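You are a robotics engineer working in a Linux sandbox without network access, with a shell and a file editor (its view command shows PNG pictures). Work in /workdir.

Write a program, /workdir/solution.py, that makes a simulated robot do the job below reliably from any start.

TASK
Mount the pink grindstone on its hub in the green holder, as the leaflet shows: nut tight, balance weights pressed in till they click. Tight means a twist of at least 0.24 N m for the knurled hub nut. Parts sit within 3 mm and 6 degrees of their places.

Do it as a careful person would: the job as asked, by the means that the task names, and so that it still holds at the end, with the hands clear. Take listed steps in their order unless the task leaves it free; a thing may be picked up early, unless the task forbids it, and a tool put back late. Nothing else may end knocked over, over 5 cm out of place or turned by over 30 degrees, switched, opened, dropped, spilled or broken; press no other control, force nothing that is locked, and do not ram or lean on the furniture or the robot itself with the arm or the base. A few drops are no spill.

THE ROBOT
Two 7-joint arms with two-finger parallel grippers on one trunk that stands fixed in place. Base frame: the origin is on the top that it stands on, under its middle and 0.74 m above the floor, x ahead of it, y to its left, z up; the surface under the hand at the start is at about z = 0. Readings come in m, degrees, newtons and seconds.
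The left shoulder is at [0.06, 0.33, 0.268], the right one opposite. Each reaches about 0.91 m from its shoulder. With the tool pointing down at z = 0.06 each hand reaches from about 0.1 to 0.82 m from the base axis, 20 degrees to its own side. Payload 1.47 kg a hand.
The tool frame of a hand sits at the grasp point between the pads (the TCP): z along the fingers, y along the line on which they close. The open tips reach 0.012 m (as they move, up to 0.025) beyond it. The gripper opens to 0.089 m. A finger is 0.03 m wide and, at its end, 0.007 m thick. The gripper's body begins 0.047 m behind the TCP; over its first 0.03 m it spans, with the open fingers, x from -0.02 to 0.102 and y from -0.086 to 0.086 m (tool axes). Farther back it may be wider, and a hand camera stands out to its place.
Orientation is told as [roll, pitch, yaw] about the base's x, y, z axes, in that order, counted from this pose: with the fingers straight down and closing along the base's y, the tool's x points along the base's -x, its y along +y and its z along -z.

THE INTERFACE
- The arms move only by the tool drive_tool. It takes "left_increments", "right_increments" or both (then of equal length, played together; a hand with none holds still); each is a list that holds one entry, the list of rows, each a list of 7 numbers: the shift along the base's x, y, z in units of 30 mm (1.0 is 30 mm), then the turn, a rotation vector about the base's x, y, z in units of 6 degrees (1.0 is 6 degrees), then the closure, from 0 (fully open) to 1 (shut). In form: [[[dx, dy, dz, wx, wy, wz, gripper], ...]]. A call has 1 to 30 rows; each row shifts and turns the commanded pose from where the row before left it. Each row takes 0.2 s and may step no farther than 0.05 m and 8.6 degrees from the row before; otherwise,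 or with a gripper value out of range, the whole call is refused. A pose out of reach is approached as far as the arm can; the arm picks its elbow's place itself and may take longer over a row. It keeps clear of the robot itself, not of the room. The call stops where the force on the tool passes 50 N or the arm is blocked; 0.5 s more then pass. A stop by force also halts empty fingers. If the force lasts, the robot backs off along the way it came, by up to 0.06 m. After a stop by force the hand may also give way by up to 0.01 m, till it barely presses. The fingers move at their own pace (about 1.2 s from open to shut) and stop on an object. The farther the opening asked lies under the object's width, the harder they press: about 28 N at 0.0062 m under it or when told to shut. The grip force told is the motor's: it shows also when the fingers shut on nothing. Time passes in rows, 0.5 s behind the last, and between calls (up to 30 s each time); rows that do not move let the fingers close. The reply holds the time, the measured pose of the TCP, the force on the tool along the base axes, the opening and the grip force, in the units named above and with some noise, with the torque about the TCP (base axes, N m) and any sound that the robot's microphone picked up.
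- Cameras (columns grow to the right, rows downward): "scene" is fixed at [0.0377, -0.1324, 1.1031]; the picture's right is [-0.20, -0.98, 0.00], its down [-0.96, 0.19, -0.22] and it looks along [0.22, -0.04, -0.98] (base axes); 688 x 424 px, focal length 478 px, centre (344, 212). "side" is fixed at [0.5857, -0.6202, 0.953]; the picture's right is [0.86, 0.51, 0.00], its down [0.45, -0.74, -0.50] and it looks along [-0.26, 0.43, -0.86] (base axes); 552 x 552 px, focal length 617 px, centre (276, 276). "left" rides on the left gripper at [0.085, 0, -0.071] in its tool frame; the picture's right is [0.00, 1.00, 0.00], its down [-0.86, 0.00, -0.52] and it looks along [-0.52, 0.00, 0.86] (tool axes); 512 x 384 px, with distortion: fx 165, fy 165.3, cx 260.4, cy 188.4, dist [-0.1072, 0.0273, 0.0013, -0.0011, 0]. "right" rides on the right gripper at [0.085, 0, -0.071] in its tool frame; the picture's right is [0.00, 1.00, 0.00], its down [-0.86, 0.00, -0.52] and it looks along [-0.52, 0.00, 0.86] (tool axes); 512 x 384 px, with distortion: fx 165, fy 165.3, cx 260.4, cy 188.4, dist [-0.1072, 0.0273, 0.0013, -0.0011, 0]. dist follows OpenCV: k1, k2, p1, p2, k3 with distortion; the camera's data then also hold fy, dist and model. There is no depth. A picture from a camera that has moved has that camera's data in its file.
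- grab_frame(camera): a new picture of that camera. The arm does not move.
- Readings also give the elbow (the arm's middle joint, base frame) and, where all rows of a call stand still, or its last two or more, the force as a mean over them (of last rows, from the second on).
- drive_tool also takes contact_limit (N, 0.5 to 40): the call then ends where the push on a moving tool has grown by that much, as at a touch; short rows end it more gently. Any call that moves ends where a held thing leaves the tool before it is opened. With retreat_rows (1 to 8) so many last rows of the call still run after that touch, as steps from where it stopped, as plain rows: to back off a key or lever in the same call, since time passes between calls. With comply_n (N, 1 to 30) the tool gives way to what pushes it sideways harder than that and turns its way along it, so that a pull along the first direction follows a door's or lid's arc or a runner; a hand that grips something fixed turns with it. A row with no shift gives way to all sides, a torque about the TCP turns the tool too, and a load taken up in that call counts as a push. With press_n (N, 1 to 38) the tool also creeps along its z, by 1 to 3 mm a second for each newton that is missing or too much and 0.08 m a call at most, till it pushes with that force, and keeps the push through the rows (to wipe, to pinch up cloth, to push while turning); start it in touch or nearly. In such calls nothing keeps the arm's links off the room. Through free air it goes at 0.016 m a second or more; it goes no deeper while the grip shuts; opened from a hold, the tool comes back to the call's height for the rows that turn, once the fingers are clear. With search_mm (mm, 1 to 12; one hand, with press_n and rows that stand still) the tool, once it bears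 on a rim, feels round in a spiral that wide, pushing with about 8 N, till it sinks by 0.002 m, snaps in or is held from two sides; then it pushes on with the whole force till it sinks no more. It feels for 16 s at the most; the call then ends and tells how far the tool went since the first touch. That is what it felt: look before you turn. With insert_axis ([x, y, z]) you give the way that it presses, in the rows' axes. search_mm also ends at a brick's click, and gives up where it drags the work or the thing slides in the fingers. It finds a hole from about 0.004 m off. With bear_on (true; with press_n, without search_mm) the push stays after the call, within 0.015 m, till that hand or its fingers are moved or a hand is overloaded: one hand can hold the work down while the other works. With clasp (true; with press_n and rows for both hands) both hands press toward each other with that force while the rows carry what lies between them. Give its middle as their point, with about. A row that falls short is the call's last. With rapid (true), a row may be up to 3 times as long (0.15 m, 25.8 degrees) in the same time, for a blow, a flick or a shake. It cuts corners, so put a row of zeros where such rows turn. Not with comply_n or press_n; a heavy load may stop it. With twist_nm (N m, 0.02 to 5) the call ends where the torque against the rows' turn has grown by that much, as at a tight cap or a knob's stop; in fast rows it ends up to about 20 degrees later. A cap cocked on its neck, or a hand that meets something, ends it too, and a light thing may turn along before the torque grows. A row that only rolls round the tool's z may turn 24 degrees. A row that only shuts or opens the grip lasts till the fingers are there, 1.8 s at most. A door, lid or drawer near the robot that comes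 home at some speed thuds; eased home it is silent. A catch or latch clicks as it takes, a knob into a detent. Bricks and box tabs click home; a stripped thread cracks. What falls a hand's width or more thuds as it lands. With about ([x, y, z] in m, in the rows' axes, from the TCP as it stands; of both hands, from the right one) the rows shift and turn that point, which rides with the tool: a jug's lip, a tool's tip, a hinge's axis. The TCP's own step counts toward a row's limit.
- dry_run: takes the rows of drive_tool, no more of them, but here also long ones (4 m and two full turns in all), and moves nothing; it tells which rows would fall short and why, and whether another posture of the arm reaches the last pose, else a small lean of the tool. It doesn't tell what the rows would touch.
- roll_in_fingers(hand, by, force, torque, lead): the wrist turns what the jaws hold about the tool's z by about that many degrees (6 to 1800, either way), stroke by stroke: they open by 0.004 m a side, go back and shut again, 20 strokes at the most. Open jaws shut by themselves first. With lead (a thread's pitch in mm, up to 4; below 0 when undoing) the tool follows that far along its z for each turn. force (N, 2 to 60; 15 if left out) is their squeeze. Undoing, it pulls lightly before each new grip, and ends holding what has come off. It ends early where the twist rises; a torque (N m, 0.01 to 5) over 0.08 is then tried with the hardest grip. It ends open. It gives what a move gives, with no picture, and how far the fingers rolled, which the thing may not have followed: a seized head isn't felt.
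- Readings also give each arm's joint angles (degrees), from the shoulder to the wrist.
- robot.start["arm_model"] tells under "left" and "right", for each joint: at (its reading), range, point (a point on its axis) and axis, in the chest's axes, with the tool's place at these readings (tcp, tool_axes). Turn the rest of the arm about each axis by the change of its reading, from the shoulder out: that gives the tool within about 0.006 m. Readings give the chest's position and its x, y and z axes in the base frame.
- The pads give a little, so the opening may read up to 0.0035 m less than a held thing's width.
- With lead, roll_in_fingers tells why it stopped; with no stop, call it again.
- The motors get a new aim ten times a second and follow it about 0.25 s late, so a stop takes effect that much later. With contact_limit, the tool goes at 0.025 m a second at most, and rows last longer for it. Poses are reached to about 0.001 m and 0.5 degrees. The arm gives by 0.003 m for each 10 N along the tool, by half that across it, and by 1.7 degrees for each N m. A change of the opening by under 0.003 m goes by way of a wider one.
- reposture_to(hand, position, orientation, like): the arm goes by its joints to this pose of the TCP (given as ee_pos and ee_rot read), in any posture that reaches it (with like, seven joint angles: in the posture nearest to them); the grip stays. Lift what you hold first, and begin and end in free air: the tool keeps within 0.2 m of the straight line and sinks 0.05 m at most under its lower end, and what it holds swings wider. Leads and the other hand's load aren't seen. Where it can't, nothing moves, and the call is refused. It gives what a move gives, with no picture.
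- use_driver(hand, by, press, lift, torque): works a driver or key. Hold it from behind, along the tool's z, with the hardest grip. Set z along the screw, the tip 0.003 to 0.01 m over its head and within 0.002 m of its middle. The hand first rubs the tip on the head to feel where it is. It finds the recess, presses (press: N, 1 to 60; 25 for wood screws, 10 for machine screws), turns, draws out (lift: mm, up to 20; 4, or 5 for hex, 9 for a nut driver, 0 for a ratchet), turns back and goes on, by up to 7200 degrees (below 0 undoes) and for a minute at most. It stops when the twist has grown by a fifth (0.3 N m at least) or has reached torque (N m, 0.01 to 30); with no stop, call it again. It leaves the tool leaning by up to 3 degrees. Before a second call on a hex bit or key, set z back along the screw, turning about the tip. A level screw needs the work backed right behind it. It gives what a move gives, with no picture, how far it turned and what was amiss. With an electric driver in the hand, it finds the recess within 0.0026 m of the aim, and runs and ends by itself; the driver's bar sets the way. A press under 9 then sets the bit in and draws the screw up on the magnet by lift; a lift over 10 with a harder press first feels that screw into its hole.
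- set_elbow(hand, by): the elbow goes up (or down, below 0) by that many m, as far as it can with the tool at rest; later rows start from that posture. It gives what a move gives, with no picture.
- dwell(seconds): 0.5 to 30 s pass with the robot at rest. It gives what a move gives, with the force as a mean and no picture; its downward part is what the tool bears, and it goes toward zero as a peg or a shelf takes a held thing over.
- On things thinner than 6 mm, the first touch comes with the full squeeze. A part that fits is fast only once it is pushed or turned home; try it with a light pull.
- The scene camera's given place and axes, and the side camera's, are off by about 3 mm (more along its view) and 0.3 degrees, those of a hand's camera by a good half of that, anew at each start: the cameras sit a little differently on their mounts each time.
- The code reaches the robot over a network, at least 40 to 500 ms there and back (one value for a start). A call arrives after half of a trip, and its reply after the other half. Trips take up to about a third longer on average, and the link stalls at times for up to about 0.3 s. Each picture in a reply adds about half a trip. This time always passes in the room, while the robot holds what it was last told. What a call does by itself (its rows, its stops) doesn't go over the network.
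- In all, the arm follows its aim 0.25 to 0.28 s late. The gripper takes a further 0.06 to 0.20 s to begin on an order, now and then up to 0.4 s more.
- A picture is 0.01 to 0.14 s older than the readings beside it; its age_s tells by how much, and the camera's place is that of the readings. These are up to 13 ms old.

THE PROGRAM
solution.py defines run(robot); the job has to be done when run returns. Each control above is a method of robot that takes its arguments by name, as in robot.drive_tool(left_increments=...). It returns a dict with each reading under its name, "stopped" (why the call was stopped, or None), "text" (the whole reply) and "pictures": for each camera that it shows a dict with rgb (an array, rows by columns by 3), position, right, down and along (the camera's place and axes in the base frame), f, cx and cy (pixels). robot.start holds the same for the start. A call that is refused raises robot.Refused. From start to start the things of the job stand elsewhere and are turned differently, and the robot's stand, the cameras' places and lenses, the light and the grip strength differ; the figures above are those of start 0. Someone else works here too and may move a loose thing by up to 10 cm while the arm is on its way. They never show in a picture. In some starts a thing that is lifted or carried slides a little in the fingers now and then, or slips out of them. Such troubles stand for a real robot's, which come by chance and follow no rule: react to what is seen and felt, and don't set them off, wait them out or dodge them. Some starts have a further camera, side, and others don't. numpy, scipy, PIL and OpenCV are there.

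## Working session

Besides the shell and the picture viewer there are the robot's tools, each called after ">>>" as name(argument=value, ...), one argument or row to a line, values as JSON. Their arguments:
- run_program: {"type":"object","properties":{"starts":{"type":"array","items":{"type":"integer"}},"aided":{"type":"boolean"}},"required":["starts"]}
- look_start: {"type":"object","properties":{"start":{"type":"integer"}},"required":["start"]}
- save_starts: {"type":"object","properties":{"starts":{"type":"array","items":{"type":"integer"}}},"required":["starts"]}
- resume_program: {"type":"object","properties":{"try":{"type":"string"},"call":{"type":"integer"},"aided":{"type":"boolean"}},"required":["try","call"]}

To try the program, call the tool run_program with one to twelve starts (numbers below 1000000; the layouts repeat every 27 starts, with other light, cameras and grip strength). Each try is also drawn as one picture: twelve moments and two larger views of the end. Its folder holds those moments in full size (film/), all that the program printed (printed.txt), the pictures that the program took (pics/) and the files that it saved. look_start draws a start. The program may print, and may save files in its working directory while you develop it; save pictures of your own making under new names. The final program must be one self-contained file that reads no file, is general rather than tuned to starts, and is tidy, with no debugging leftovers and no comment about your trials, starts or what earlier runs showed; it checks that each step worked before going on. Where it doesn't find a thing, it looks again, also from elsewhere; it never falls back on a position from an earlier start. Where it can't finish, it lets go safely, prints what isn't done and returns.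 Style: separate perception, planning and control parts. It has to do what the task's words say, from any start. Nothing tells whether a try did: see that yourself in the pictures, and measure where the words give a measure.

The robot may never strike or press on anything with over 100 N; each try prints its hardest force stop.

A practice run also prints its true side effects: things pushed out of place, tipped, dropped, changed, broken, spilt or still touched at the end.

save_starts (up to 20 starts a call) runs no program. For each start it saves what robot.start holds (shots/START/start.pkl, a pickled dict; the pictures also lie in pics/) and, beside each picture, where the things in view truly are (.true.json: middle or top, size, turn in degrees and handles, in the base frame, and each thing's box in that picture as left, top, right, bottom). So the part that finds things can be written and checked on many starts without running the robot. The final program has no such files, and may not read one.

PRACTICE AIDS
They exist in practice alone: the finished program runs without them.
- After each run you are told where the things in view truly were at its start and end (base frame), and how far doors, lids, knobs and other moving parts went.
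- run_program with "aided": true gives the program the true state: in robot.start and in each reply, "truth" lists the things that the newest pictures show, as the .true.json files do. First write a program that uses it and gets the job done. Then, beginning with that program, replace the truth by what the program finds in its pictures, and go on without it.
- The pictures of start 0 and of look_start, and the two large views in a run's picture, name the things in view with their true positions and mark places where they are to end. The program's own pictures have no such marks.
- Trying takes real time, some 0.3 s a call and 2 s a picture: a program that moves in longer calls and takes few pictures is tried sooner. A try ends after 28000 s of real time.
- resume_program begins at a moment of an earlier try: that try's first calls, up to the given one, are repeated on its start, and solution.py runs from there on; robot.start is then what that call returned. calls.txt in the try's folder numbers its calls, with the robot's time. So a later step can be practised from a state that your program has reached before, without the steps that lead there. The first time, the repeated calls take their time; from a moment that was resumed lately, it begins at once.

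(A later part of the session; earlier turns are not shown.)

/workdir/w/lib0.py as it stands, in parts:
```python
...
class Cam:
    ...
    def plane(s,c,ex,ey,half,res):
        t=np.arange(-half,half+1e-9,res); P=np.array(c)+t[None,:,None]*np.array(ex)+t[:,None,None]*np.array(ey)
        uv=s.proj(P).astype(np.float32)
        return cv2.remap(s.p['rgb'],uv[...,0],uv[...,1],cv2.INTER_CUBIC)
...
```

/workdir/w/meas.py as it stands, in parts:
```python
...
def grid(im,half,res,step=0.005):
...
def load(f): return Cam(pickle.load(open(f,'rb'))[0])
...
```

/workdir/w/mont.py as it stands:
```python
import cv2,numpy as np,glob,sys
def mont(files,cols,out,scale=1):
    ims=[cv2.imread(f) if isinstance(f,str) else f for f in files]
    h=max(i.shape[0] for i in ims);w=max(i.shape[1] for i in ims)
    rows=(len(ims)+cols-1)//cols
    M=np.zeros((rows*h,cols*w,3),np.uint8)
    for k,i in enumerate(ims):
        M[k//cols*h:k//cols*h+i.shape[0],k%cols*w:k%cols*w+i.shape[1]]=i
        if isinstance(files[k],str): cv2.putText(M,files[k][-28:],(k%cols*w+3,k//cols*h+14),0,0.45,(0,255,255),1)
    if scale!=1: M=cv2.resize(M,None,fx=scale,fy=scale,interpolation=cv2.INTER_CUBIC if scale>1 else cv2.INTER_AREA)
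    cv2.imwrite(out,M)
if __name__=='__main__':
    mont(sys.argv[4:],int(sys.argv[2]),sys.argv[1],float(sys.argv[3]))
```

View /workdir/w/a.png

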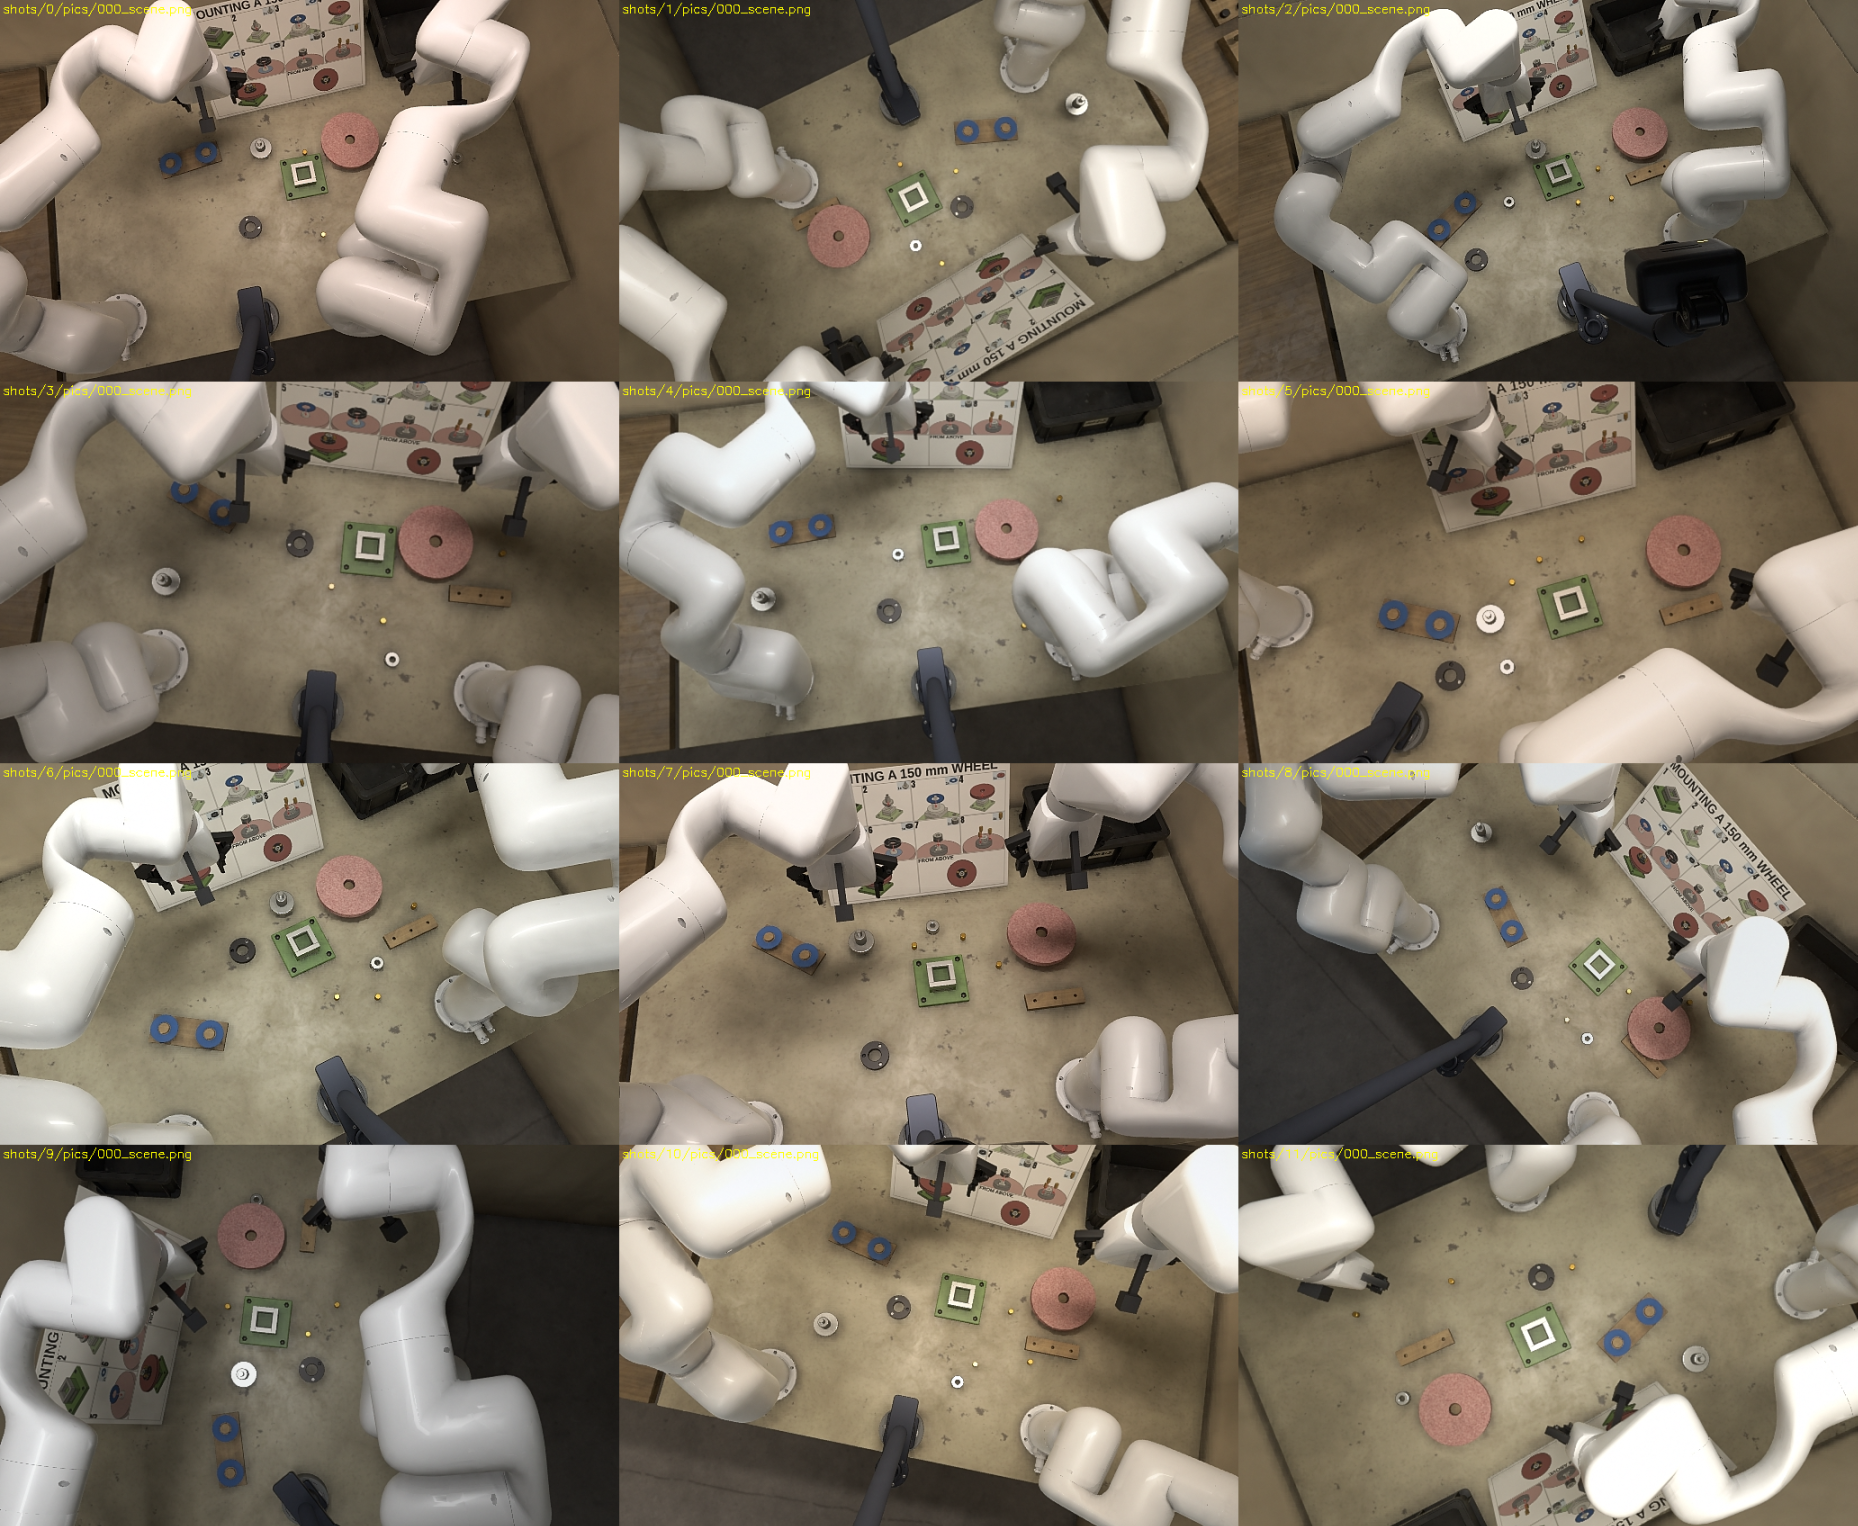

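View /workdir/w/b.png

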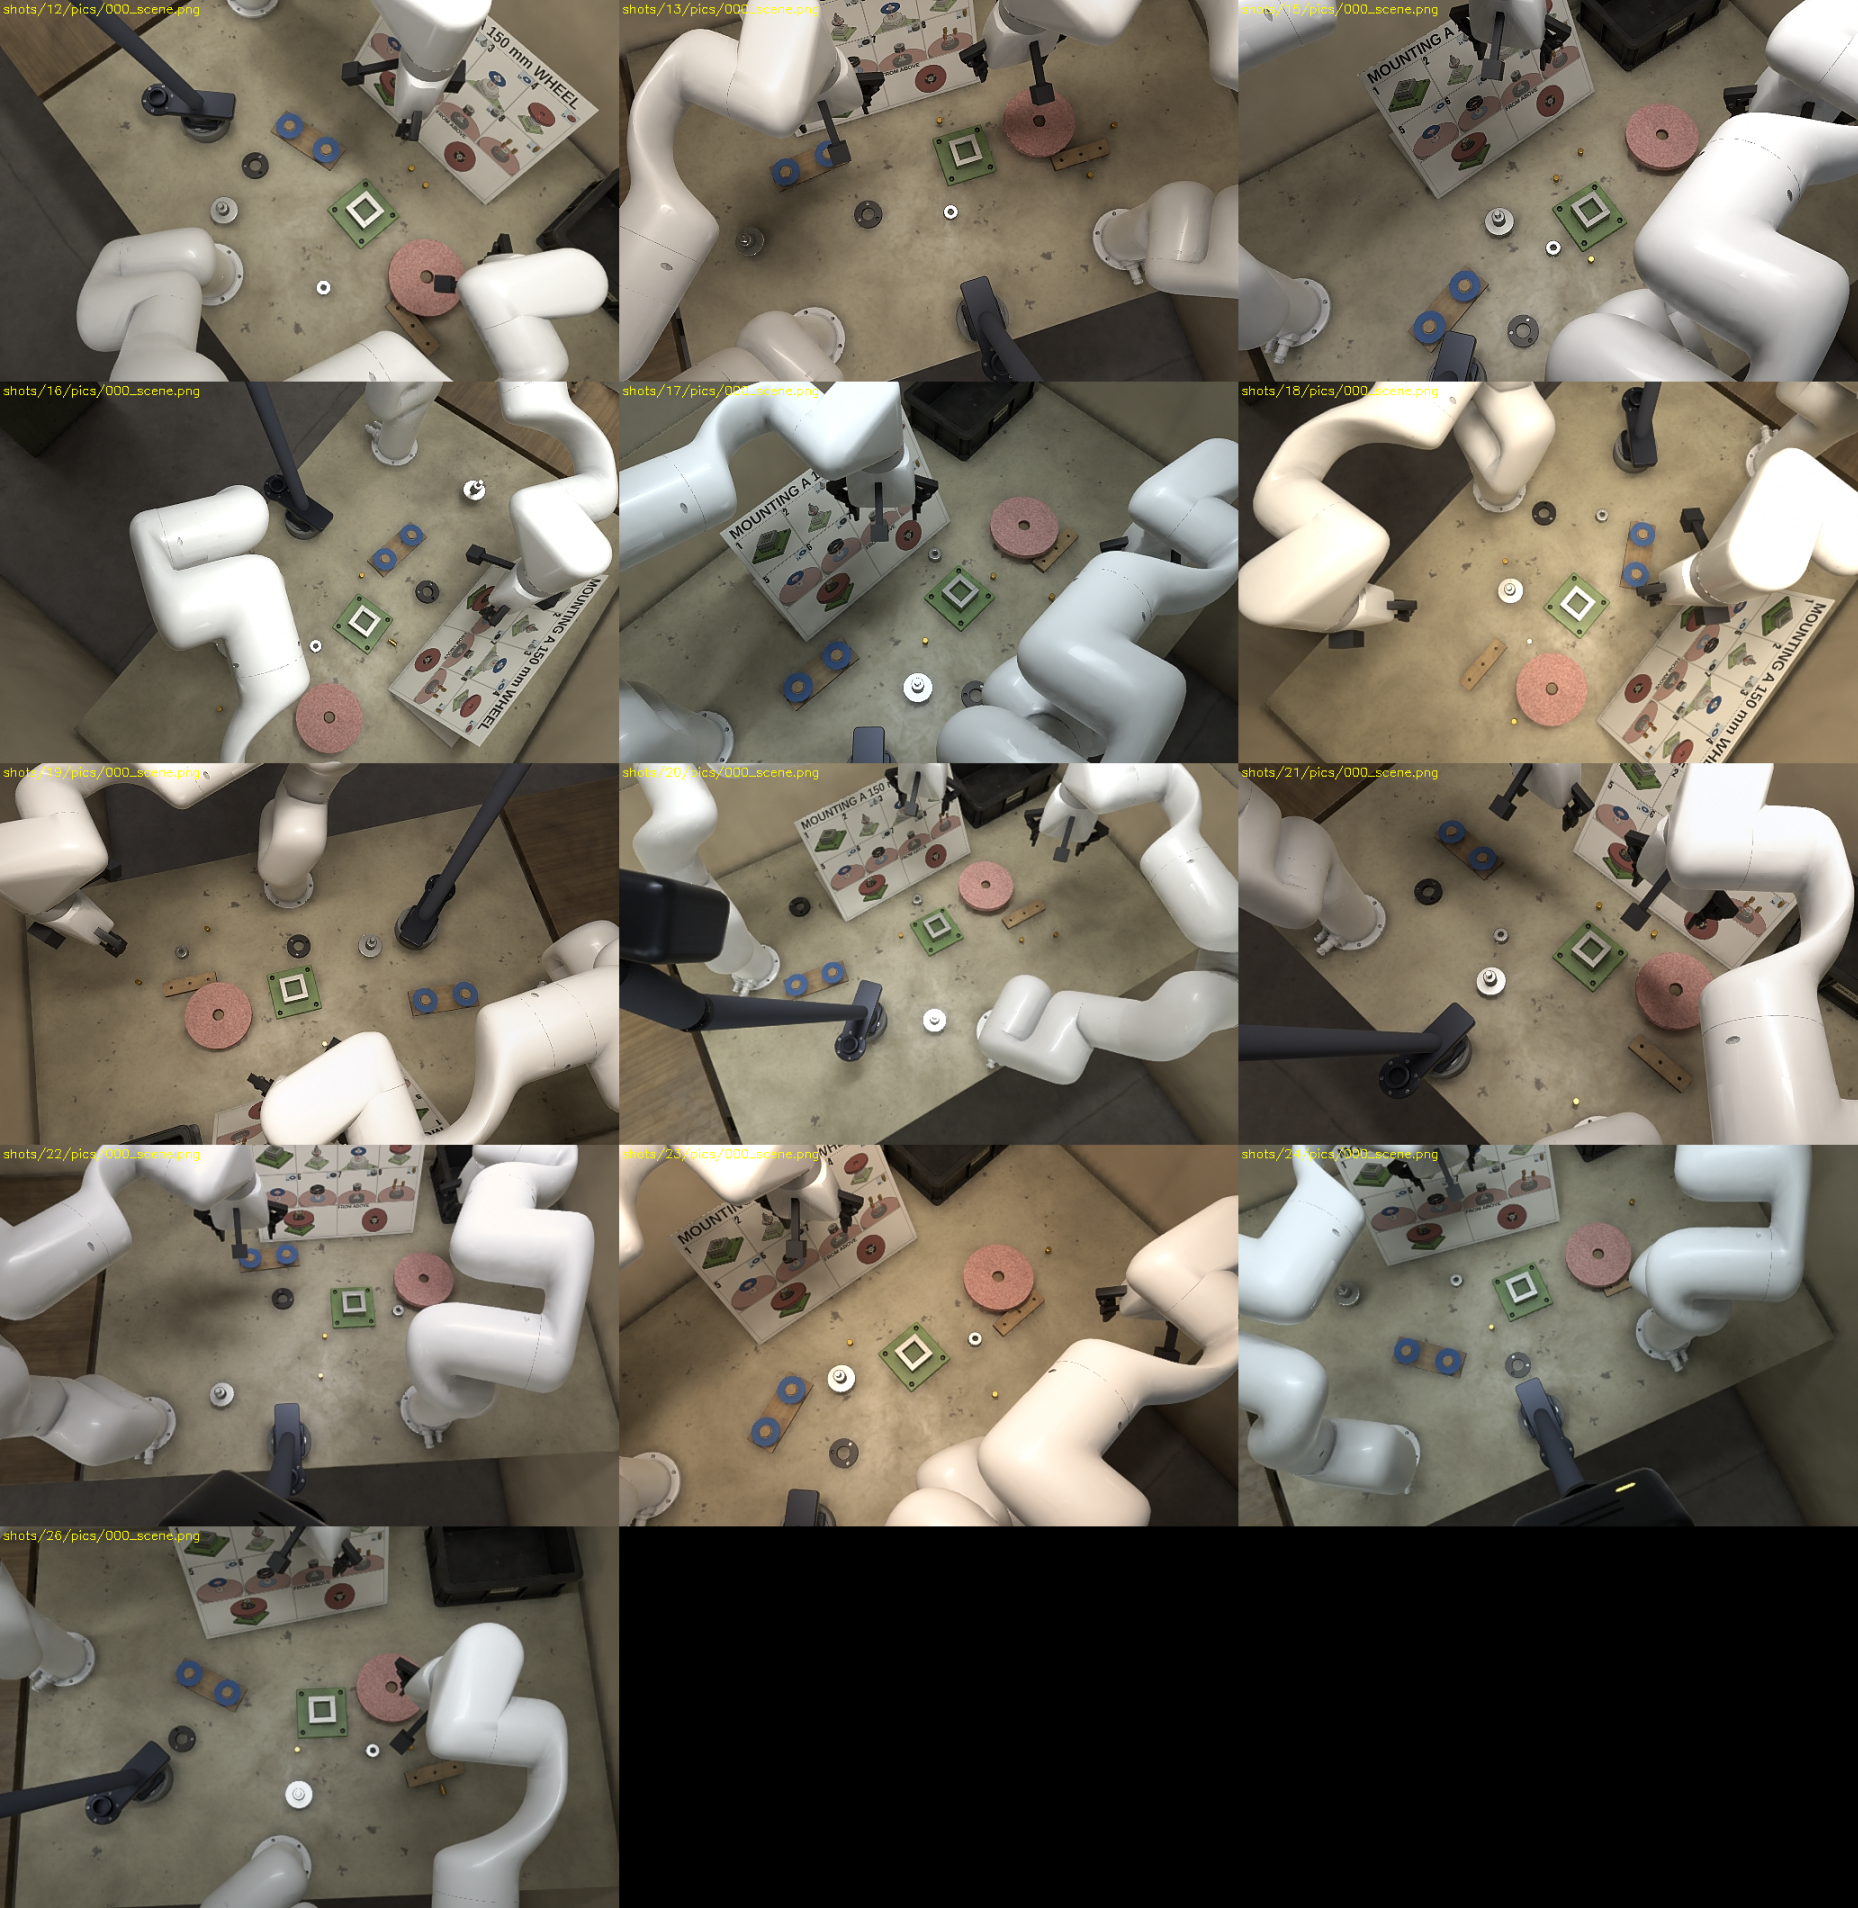

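```bash
cd /workdir/w && cat > t.py <<'E'
from lib0 import *
import json,glob
np.set_printoptions(precision=3,suppress=True,linewidth=200)
L={}
for s in range(27):
    try: S=pickle.load(open(f'../shots/{s}/start.pkl','rb'))
    except: continue
    T={}
    for f in glob.glob(f'../shots/{s}/pics/*.true.json'):
        for t in json.load(open(f))['things']: T[(t['name'],tuple(t['centre']))]=t
    T=list(T.values())
    cam=Cam(S['pictures']['scene'])
    c=np.array([0.35,-0.15,0.01]);im=cam.plane(c,[1,0,0],[0,1,0],0.2,0.001).astype(float)+4
    l=np.log(im);g=l[...,1]-(l[...,0]+l[...,2])/2;g-=np.median(g)
    m=(g>0.1).astype(np.uint8);n,lab,st,ce=cv2.connectedComponentsWithStats(m);k=1+st[1:,4].argmax()
    (x,y),(w,h),a=cv2.minAreaRect(np.argwhere(lab==k)[:,::-1].astype(np.float32))
    H=np.array([0.15+x/1000,-0.35+y/1000])
    lf=[t for t in T if t['name']=='leaflet'][0]; n0=lf['yaw']+90
    a=(a-n0+45)%90-45+n0
    Rm=Rot.from_euler('z',a,degrees=True).as_matrix()[:2,:2]
    loc=lambda t:tuple(int(v) for v in ((np.array(t['centre'][:2])-H)@Rm*1000).round())
    print(s,'H',H,round(a),round(w),round(h),'base',loc({'centre':[0,0]}),' '.join(f"{t['name'].split()[-1]}{loc(t)}"+(f"y{int(t['yaw']+90-a)}" if t['name'].split()[-1] in('leaflet','crate','block') else '')+('L%d'%t['yaw'] if t['tilt']>20 else '') for t in sorted(T,key=lambda t:t['name'].split()[-1]) if t['name'].split()[-1] not in('rest','board')).replace(', ',','))
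    L[s]=dict(H=H,yaw=a,T=T)
pickle.dump(L,open('layouts.pkl','wb'))
E
python3 t.py; head -40 ../runs/008_start10/calls.txt | cut -c1-150
```

```text
0 H [ 0.332 -0.172] 0 111 129 base (-332, 172) block(-77,-238)y0 blotter(96,332) blotter(109,238) crate(338,-412)y3 flange(-107,156) grindstone(64,-138) hub(93,93) leaflet(308,-6)y3 nut(-31,-410) weight(-162,-23) weight(-191,-236) weight(60,-18)
1 H [ 0.233 -0.079] 0 111 111 base (-233, 79) block(-78,-231)y0 blotter(-57,290) blotter(-93,201) crate(336,-406)y3 flange(70,102) grindstone(0,-199) hub(-30,480) leaflet(306,2)y4 nut(104,-45) weight(-94,11) weight(-16,128) weight(172,-7)
2 H [ 0.335 -0.07 ] 0 114 111 base (-335, 70) block(-80,-240)y0 blotter(-42,337) blotter(4,253) crate(335,-415)y3 flange(-147,272) grindstone(27,-253) hub(86,26) leaflet(299,5)y6 nut(-31,144) weight(-116,-112) weight(-25,-112) weight(-96,-25)
3 H [ 0.332 -0.079] 0 113 112 base (-332, 79) block(-77,-231)y0 blotter(85,401) blotter(44,314) crate(338,-406)y3 flange(-3,148) grindstone(20,-126) hub(-112,412) leaflet(264,6)y-2 nut(-223,-60) weight(-89,74) weight(-148,-36) weight(14,-270)
4 H [ 0.324 -0.079] -1 111 112 base (-326, 75) block(-66,-232)y0 blotter(78,398) blotter(84,302) flange(-144,157) grindstone(12,-142) hub(-83,445) leaflet(306,8)y-7 nut(-11,122) weight(-120,-333) weight(84,-290) weight(-218,-149)
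5 H [ 0.358 -0.174] 45 111 110 base (-130, 376) block(-76,-234)y0 blotter(81,346) blotter(35,262) flange(-67,267) grindstone(39,-251) hub(17,162) leaflet(316,-8)y-2 nut(-83,155) weight(128,-64) weight(79,100) weight(109,33)
6 H [ 0.335 -0.07 ] 0 110 112 base (-335, 70) block(-80,-240)y0 blotter(-46,337) blotter(-98,257) crate(335,-415)y3 flange(46,121) grindstone(71,-158) hub(108,-6) leaflet(305,45)y-2 nut(-114,-133) weight(-182,-97) weight(-31,-275) weight(-144,-18)
7 H [ 0.331 -0.072] 0 111 112 base (-331, 72) block(-76,-238)y0 blotter(146,364) blotter(91,286) flange(-148,153) grindstone(68,-236) hub(110,160) leaflet(316,15)y0 nut(130,-3) weight(85,44) weight(15,-133) weight(94,-67)
8 H [ 0.324 -0.075] 0 110 110 base (-324, 75) block(-69,-235)y0 blotter(-62,310) blotter(-91,219) crate(346,-410)y3 flange(-155,113) grindstone(-1,-209) hub(35,474) leaflet(320,9)y-8 nut(-142,-109) weight(-146,-42) weight(15,-99) weight(106,-223)
9 H [ 0.361 -0.172] 45 112 112 base (-133, 377) block(-78,-233)y0 blotter(34,340) blotter(57,247) flange(-118,99) grindstone(49,-184) hub(31,125) leaflet(284,39)y-4 nut(51,-279) weight(-160,-53) weight(-102,21) weight(86,-23)
10 H [ 0.331 -0.068] 0 111 112 base (-331, 68) block(-76,-242)y0 blotter(102,302) blotter(79,210) flange(-52,134) grindstone(38,-242) hub(-128,294) leaflet(303,-1)y-4 nut(-201,-36) weight(-121,-194) weight(-11,-130) weight(-152,-70)
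11 H [ 0.356 -0.171] 45 110 110 base (-130, 372) block(-76,-238)y0 blotter(50,234) blotter(83,145) flange(-114,55) grindstone(72,-224) hub(183,283) leaflet(310,-9)y6 nut(6,-324) weight(-105,123) weight(-200,-344) weight(-183,-128)
12 H [ 0.359 -0.179] 45 111 111 base (-127, 381) block(-72,-229)y0 blotter(3,252) blotter(29,159) crate(343,-404)y3 flange(-108,233) grindstone(7,-174) hub(-220,193) leaflet(295,70)y4 nut(-161,-60) weight(145,13) weight(142,-34) weight(-186,-294)
13 H [ 0.329 -0.076] 0 112 111 base (-329, 76) block(-74,-234)y0 blotter(76,371) blotter(87,275) flange(-60,232) grindstone(14,-166) hub(-44,476) leaflet(246,123)y0 nut(-109,68) weight(-123,-235) weight(-35,-324) weight(88,29)
15 H [ 0.349 -0.176] 45 111 112 base (-123, 371) block(-68,-239)y0 blotter(-12,366) blotter(18,276) flange(-110,228) grindstone(60,-221) hub(92,154) leaflet(320,32)y5 nut(-11,95) weight(131,-68) weight(-71,48) weight(109,8)
16 H [ 0.281 -0.123] 0 111 110 base (-281, 123) block(-76,-237)y0 blotter(-36,257) blotter(-52,163) crate(339,-412)y3 flange(80,162) grindstone(64,-228) hub(25,462) leaflet(250,107)y-5 nut(-59,-118) weight(-147,-368) weight(-74,93) weight(83,4)L90
17 H [ 0.356 -0.176] 45 112 112 base (-127, 377) block(-73,-234)y0 blotter(96,367) blotter(90,271) flange(-163,133) grindstone(8,-212) hub(-72,204) leaflet(250,82)y-2 nut(111,-34) weight(-16,125) weight(-18,-83) weight(-139,-133)
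18 H [ 0.35  -0.175] 45 110 111 base (-124, 371) block(-69,-239)y0 blotter(19,220) blotter(65,135) flange(-192,115) grindstone(80,-181) hub(-129,-77) leaflet(291,40)y1 nut(-83,198) weight(-183,-34) weight(63,-285) weight(-22,-135)
19 H [ 0.287 -0.18 ] 45 111 110 base (-75, 330) block(-71,-230)y0 blotter(108,392) blotter(100,296) flange(-103,42) grindstone(25,-173) hub(-58,209) leaflet(313,-10)y3 nut(-152,-236) weight(-196,-165) weight(141,45) weight(-102,-346)
20 H [ 0.284 -0.095] 46 113 112 base (-131, 269) block(-81,-242)y0 blotter(42,383) blotter(25,289) flange(253,285) grindstone(35,-186) hub(-216,125) leaflet(252,-11)y2 nut(105,-9) weight(-178,-277) weight(30,85) weight(-145,-188)
21 H [ 0.329 -0.075] 0 110 112 base (-329, 75) block(-74,-235)y0 blotter(11,406) blotter(9,310) flange(-120,344) grindstone(45,-171) hub(-174,105) leaflet(258,-23)y1 nut(-90,160) weight(92,55) weight(-232,-166) weight(119,-67)
22 H [ 0.334 -0.171] 0 111 113 base (-334, 172) block(-79,-238)y0 blotter(145,256) blotter(152,160) crate(336,-414)y3 flange(30,176) grindstone(50,-186) hub(-216,328) leaflet(300,23)y1 nut(-22,-118) weight(-183,90) weight(-82,73)
23 H [ 0.355 -0.169] 45 110 110 base (-132, 370) block(-77,-240)y0 blotter(73,323) blotter(107,232) flange(-61,232) grindstone(6,-250) hub(58,141) leaflet(314,11)y-4 nut(-59,-127) weight(-173,-76) weight(108,80) weight(-14,-388)
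24 H [ 0.28  -0.077] 0 110 111 base (-280, 77) block(-75,-233)y0 blotter(-25,293) blotter(-84,217) crate(340,-408)y3 flange(-153,79) grindstone(0,-189) hub(156,370) leaflet(250,43)y-8 nut(86,130) weight(-55,-373) weight(-51,99) weight(94,-324)
26 H [ 0.36  -0.172] 45 111 110 base (-133, 377) block(-143,-234)y12 blotter(94,290) blotter(48,206) flange(-48,308) grindstone(40,-150) hub(-179,58) leaflet(307,63)y9 nut(-92,-104) weight(-179,-248)L-31 weight(-83,58) weight(-88,-186)
1 3.3 s reposture_to
2 4.9 s drive_tool
3 8.4 s reposture_to
4 8.7 s dry_run
5 12.3 s drive_tool
6 12.6 s grab_frame
7 14.8 s drive_tool
8 16.4 s drive_tool
9 18.2 s drive_tool
10 19.8 s drive_tool
11 20.0 s grab_frame
12 20.4 s grab_frame
13 23.4 s reposture_to
14 23.7 s grab_frame
15 24.1 s grab_frame
16 27.1 s drive_tool
17 27.4 s grab_frame
18 29.2 s drive_tool
19 36.5 s drive_tool
20 36.7 s grab_frame
21 43.7 s drive_tool
22 43.9 s grab_frame
23 45.0 s drive_tool
24 49.0 s drive_tool
25 53.8 s drive_tool
26 54.7 s drive_tool
27 56.5 s drive_tool
28 58.2 s drive_tool
29 59.6 s drive_tool
30 59.9 s grab_frame
31 60.3 s grab_frame
32 63.7 s reposture_to
33 67.0 s drive_tool
34 68.6 s drive_tool
35 70.0 s drive_tool
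36 71.5 s drive_tool
37 71.7 s grab_frame
38 72.1 s grab_frame
39 74.6 s reposture_to
40 74.8 s grab_frame
```

```bash
cd /workdir && python3 w/mont.py w/a.png 4 0.9 runs/004_start10/{hubtop_left,hubside_right,nuttop_right,holdtop_left}.png runs/006_start10/{hubheld_left,hubover_left,blotover_left,blotin_left}.png runs/007_start10/{wpre_left,wover_left}.png runs/008_start10/{flheld_left,nutover_right}.png runs/009_start10/{top180_right,wpre0_right,wover0_right,wdone1_right}.png
```

```text
(no output)
```

View /workdir/w/a.png

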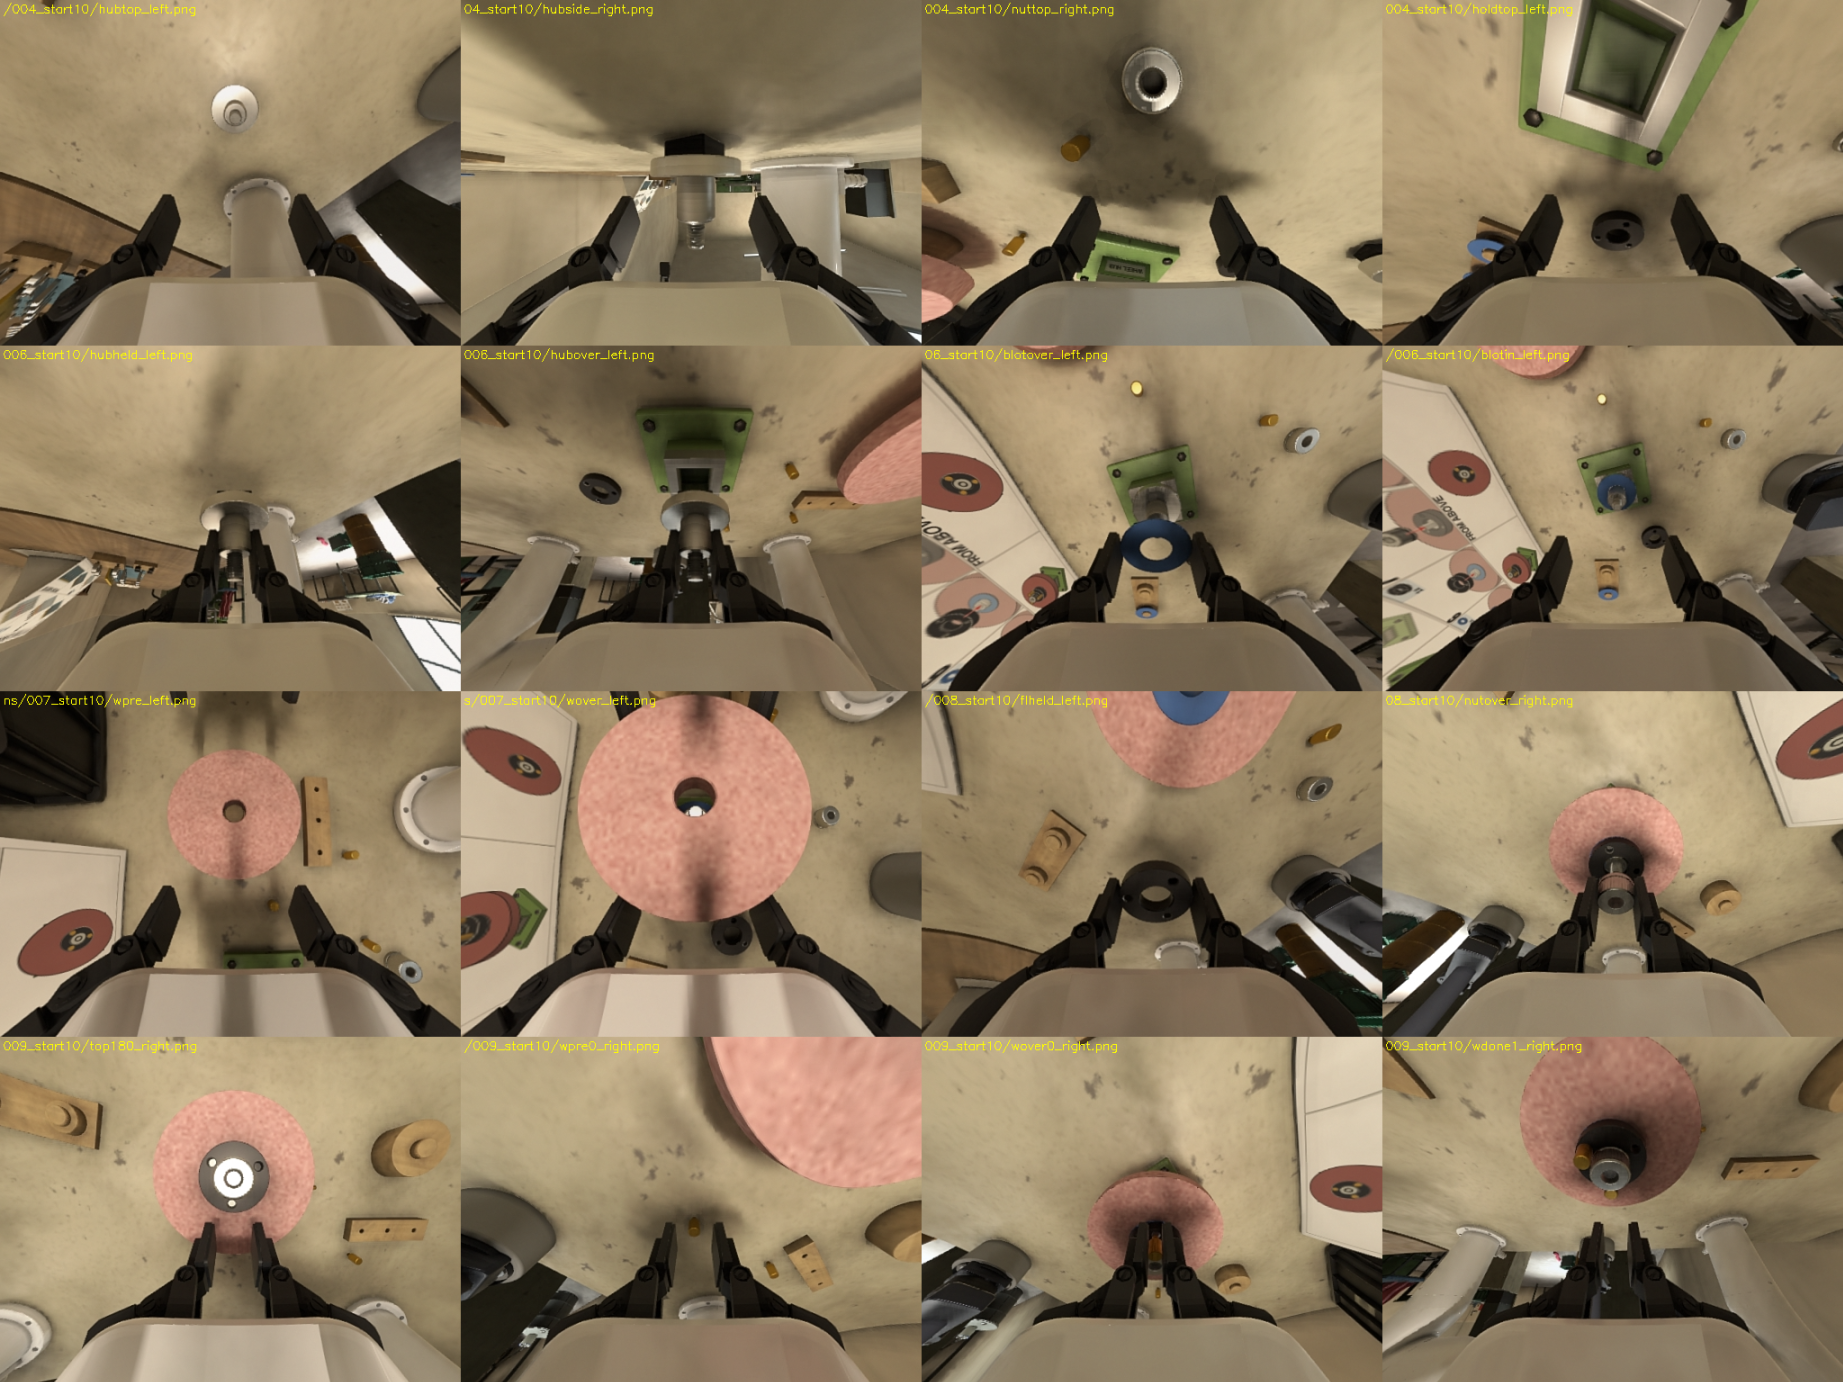

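```bash
cd /workdir/w && cat > t.py <<'E'
from meas import *
L=pickle.load(open('layouts.pkl','rb'))
acc=[];leaf=[];pole={z:[] for z in (0.0,0.05,0.09)}
for s,l in L.items():
    S=pickle.load(open(f'../shots/{s}/start.pkl','rb'))
    a=np.radians(l['yaw']);n=np.array([np.cos(a),np.sin(a),0]);t=np.array([-n[1],n[0],0])
    lf=[x for x in l['T'] if x['name']=='leaflet'][0];b=np.radians(lf['yaw']+90);m=np.array([np.cos(b),np.sin(b),0]);u=np.array([m[1],-m[0],0]);up=m*0.193+[0,0,0.265];up/=np.linalg.norm(up)
    for c in ('scene','side'):
        cam=Cam(S['pictures'][c])
        f=lambda im:np.where(im.sum(2,keepdims=True)>0,im,np.nan).astype(np.float16)
        acc.append(f(cam.plane([*l['H'],0],-t,-n,0.8,0.0025)))
        leaf.append(f(cam.plane(lf['centre'],u,-up,0.24,0.00075)))
        for z in pole: pole[z].append(f(cam.plane([0,0,z],[0,-1,0],[-1,0,0],0.16,0.0005)))
md=lambda a:np.nan_to_num(np.nanmedian(np.array(a,np.float32),0)).astype(np.uint8)
ims=[grid(md(acc),0.8,0.0025,0.1),grid(md(leaf),0.24,0.00075,0.02)]+[grid(md(pole[z]),0.16,0.0005,0.02) for z in pole]
cam=load('../runs/008_start10/flheld_left.pkl');ims.append(grid(cam.plane([0,0,0.1],[1,0,0],[0,0,-1],0.16,0.0005),0.16,0.0005,0.02));print(cam.o)
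mont(ims,3,'a.png')
E
python3 t.py 2>&1 | grep -v -i warn
```

```text
  md=lambda a:np.nan_to_num(np.nanmedian(np.array(a,np.float32),0)).astype(np.uint8)
[ 0.321  -0.0068  0.2152]
```

View /workdir/w/a.png

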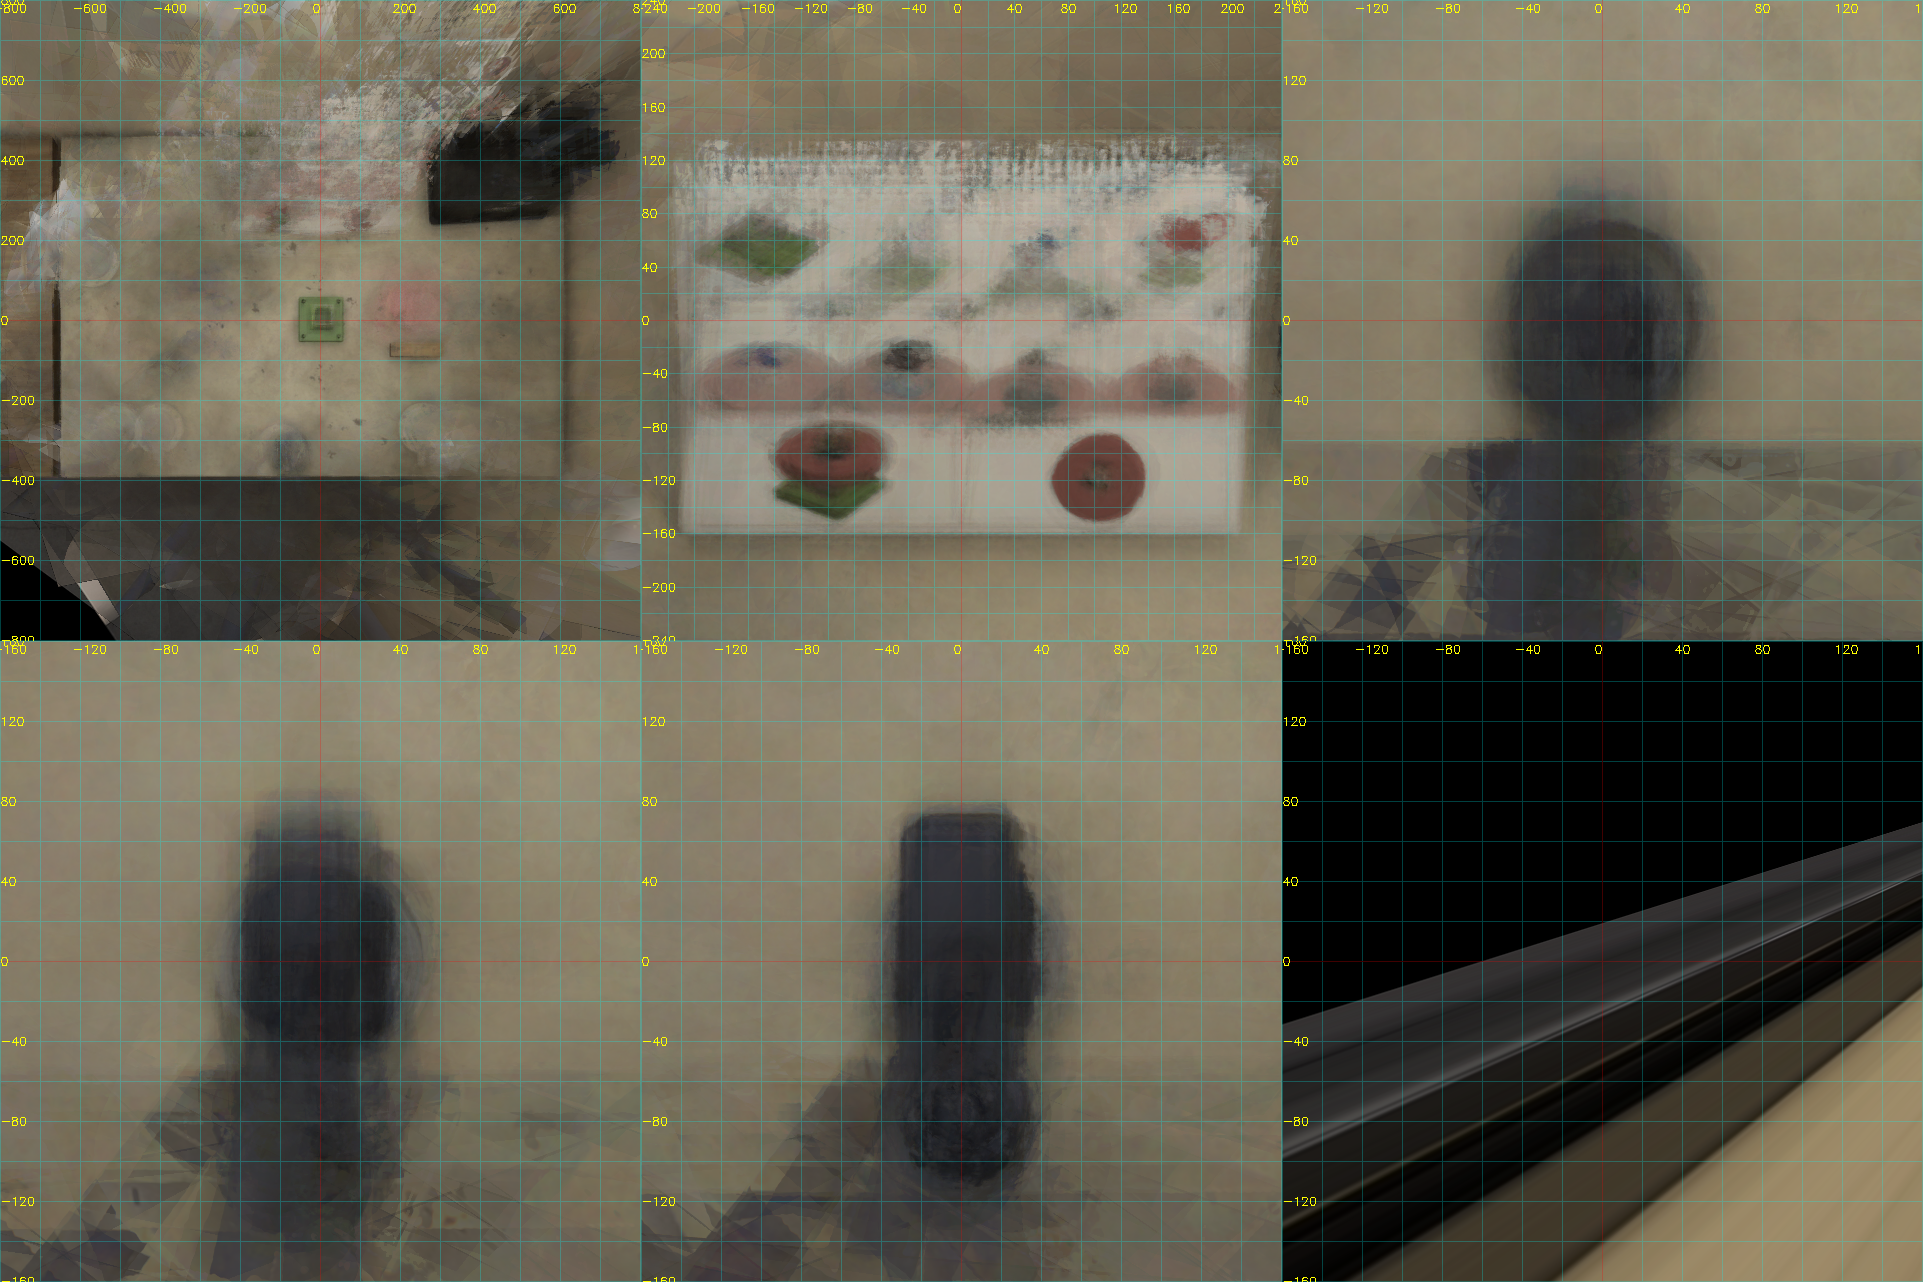

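```bash
cd /workdir/w && cat > t.py <<'E'
from meas import *
L=pickle.load(open('layouts.pkl','rb'))
leaf={k:[] for k in (60,62,64)};pole={z:[] for z in (0.1,0.115)};mast=[]
for s,l in L.items():
    S=pickle.load(open(f'../shots/{s}/start.pkl','rb'))
    lf=[x for x in l['T'] if x['name']=='leaflet'][0];b=np.radians(lf['yaw']+90);m=np.array([np.cos(b),np.sin(b),0]);u=np.array([m[1],-m[0],0])
    print(lf['size'],end='')
    for c in ('scene','side'):
        cam=Cam(S['pictures'][c])
        f=lambda im:np.where(im.sum(2,keepdims=True)>0,im,np.nan).astype(np.float16)
        for k in leaf:
            up=m*np.cos(np.radians(k))+[0,0,np.sin(np.radians(k))]
            leaf[k].append(f(cam.plane(np.array([*lf['centre'][:2],0])-m*0.0965+up*0.16,u,-up,0.24,0.00075)))
        for z in pole: pole[z].append(f(cam.plane([0,0,z],[0,-1,0],[-1,0,0],0.16,0.0005)))
        if abs(cam.o[1])>0.4: mast.append(f(cam.plane([0,0,0.3],[1,0,0],[0,0,-1],0.32,0.001)))
md=lambda a:np.nan_to_num(np.nanmedian(np.array(a,np.float32),0)).astype(np.uint8)
ims=[grid(md(v),0.24,0.00075,0.02) for v in leaf.values()]+[grid(md(pole[z]),0.16,0.0005,0.02) for z in pole]+[grid(md(mast),0.32,0.001,0.04)]
mont(ims,3,'a.png',0.8)
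E
python3 t.py 2>&1 | grep -v -i warn
```

```text
  md=lambda a:np.nan_to_num(np.nanmedian(np.array(a,np.float32),0)).astype(np.uint8)
[0.42, 0.193, 0.265][0.42, 0.193, 0.265][0.42, 0.193, 0.265][0.42, 0.193, 0.265][0.42, 0.193, 0.265][0.42, 0.193, 0.265][0.42, 0.193, 0.265][0.42, 0.193, 0.265][0.42, 0.193, 0.265][0.42, 0.193, 0.265][0.42, 0.193, 0.265][0.42, 0.193, 0.265][0.42, 0.193, 0.265][0.42, 0.193, 0.265][0.42, 0.193, 0.265][0.42, 0.193, 0.265][0.42, 0.193, 0.265][0.42, 0.193, 0.265][0.42, 0.193, 0.265][0.42, 0.193, 0.265][0.42, 0.193, 0.265][0.42, 0.193, 0.265][0.42, 0.193, 0.265][0.42, 0.193, 0.265][0.42, 0.193, 0.265]
```

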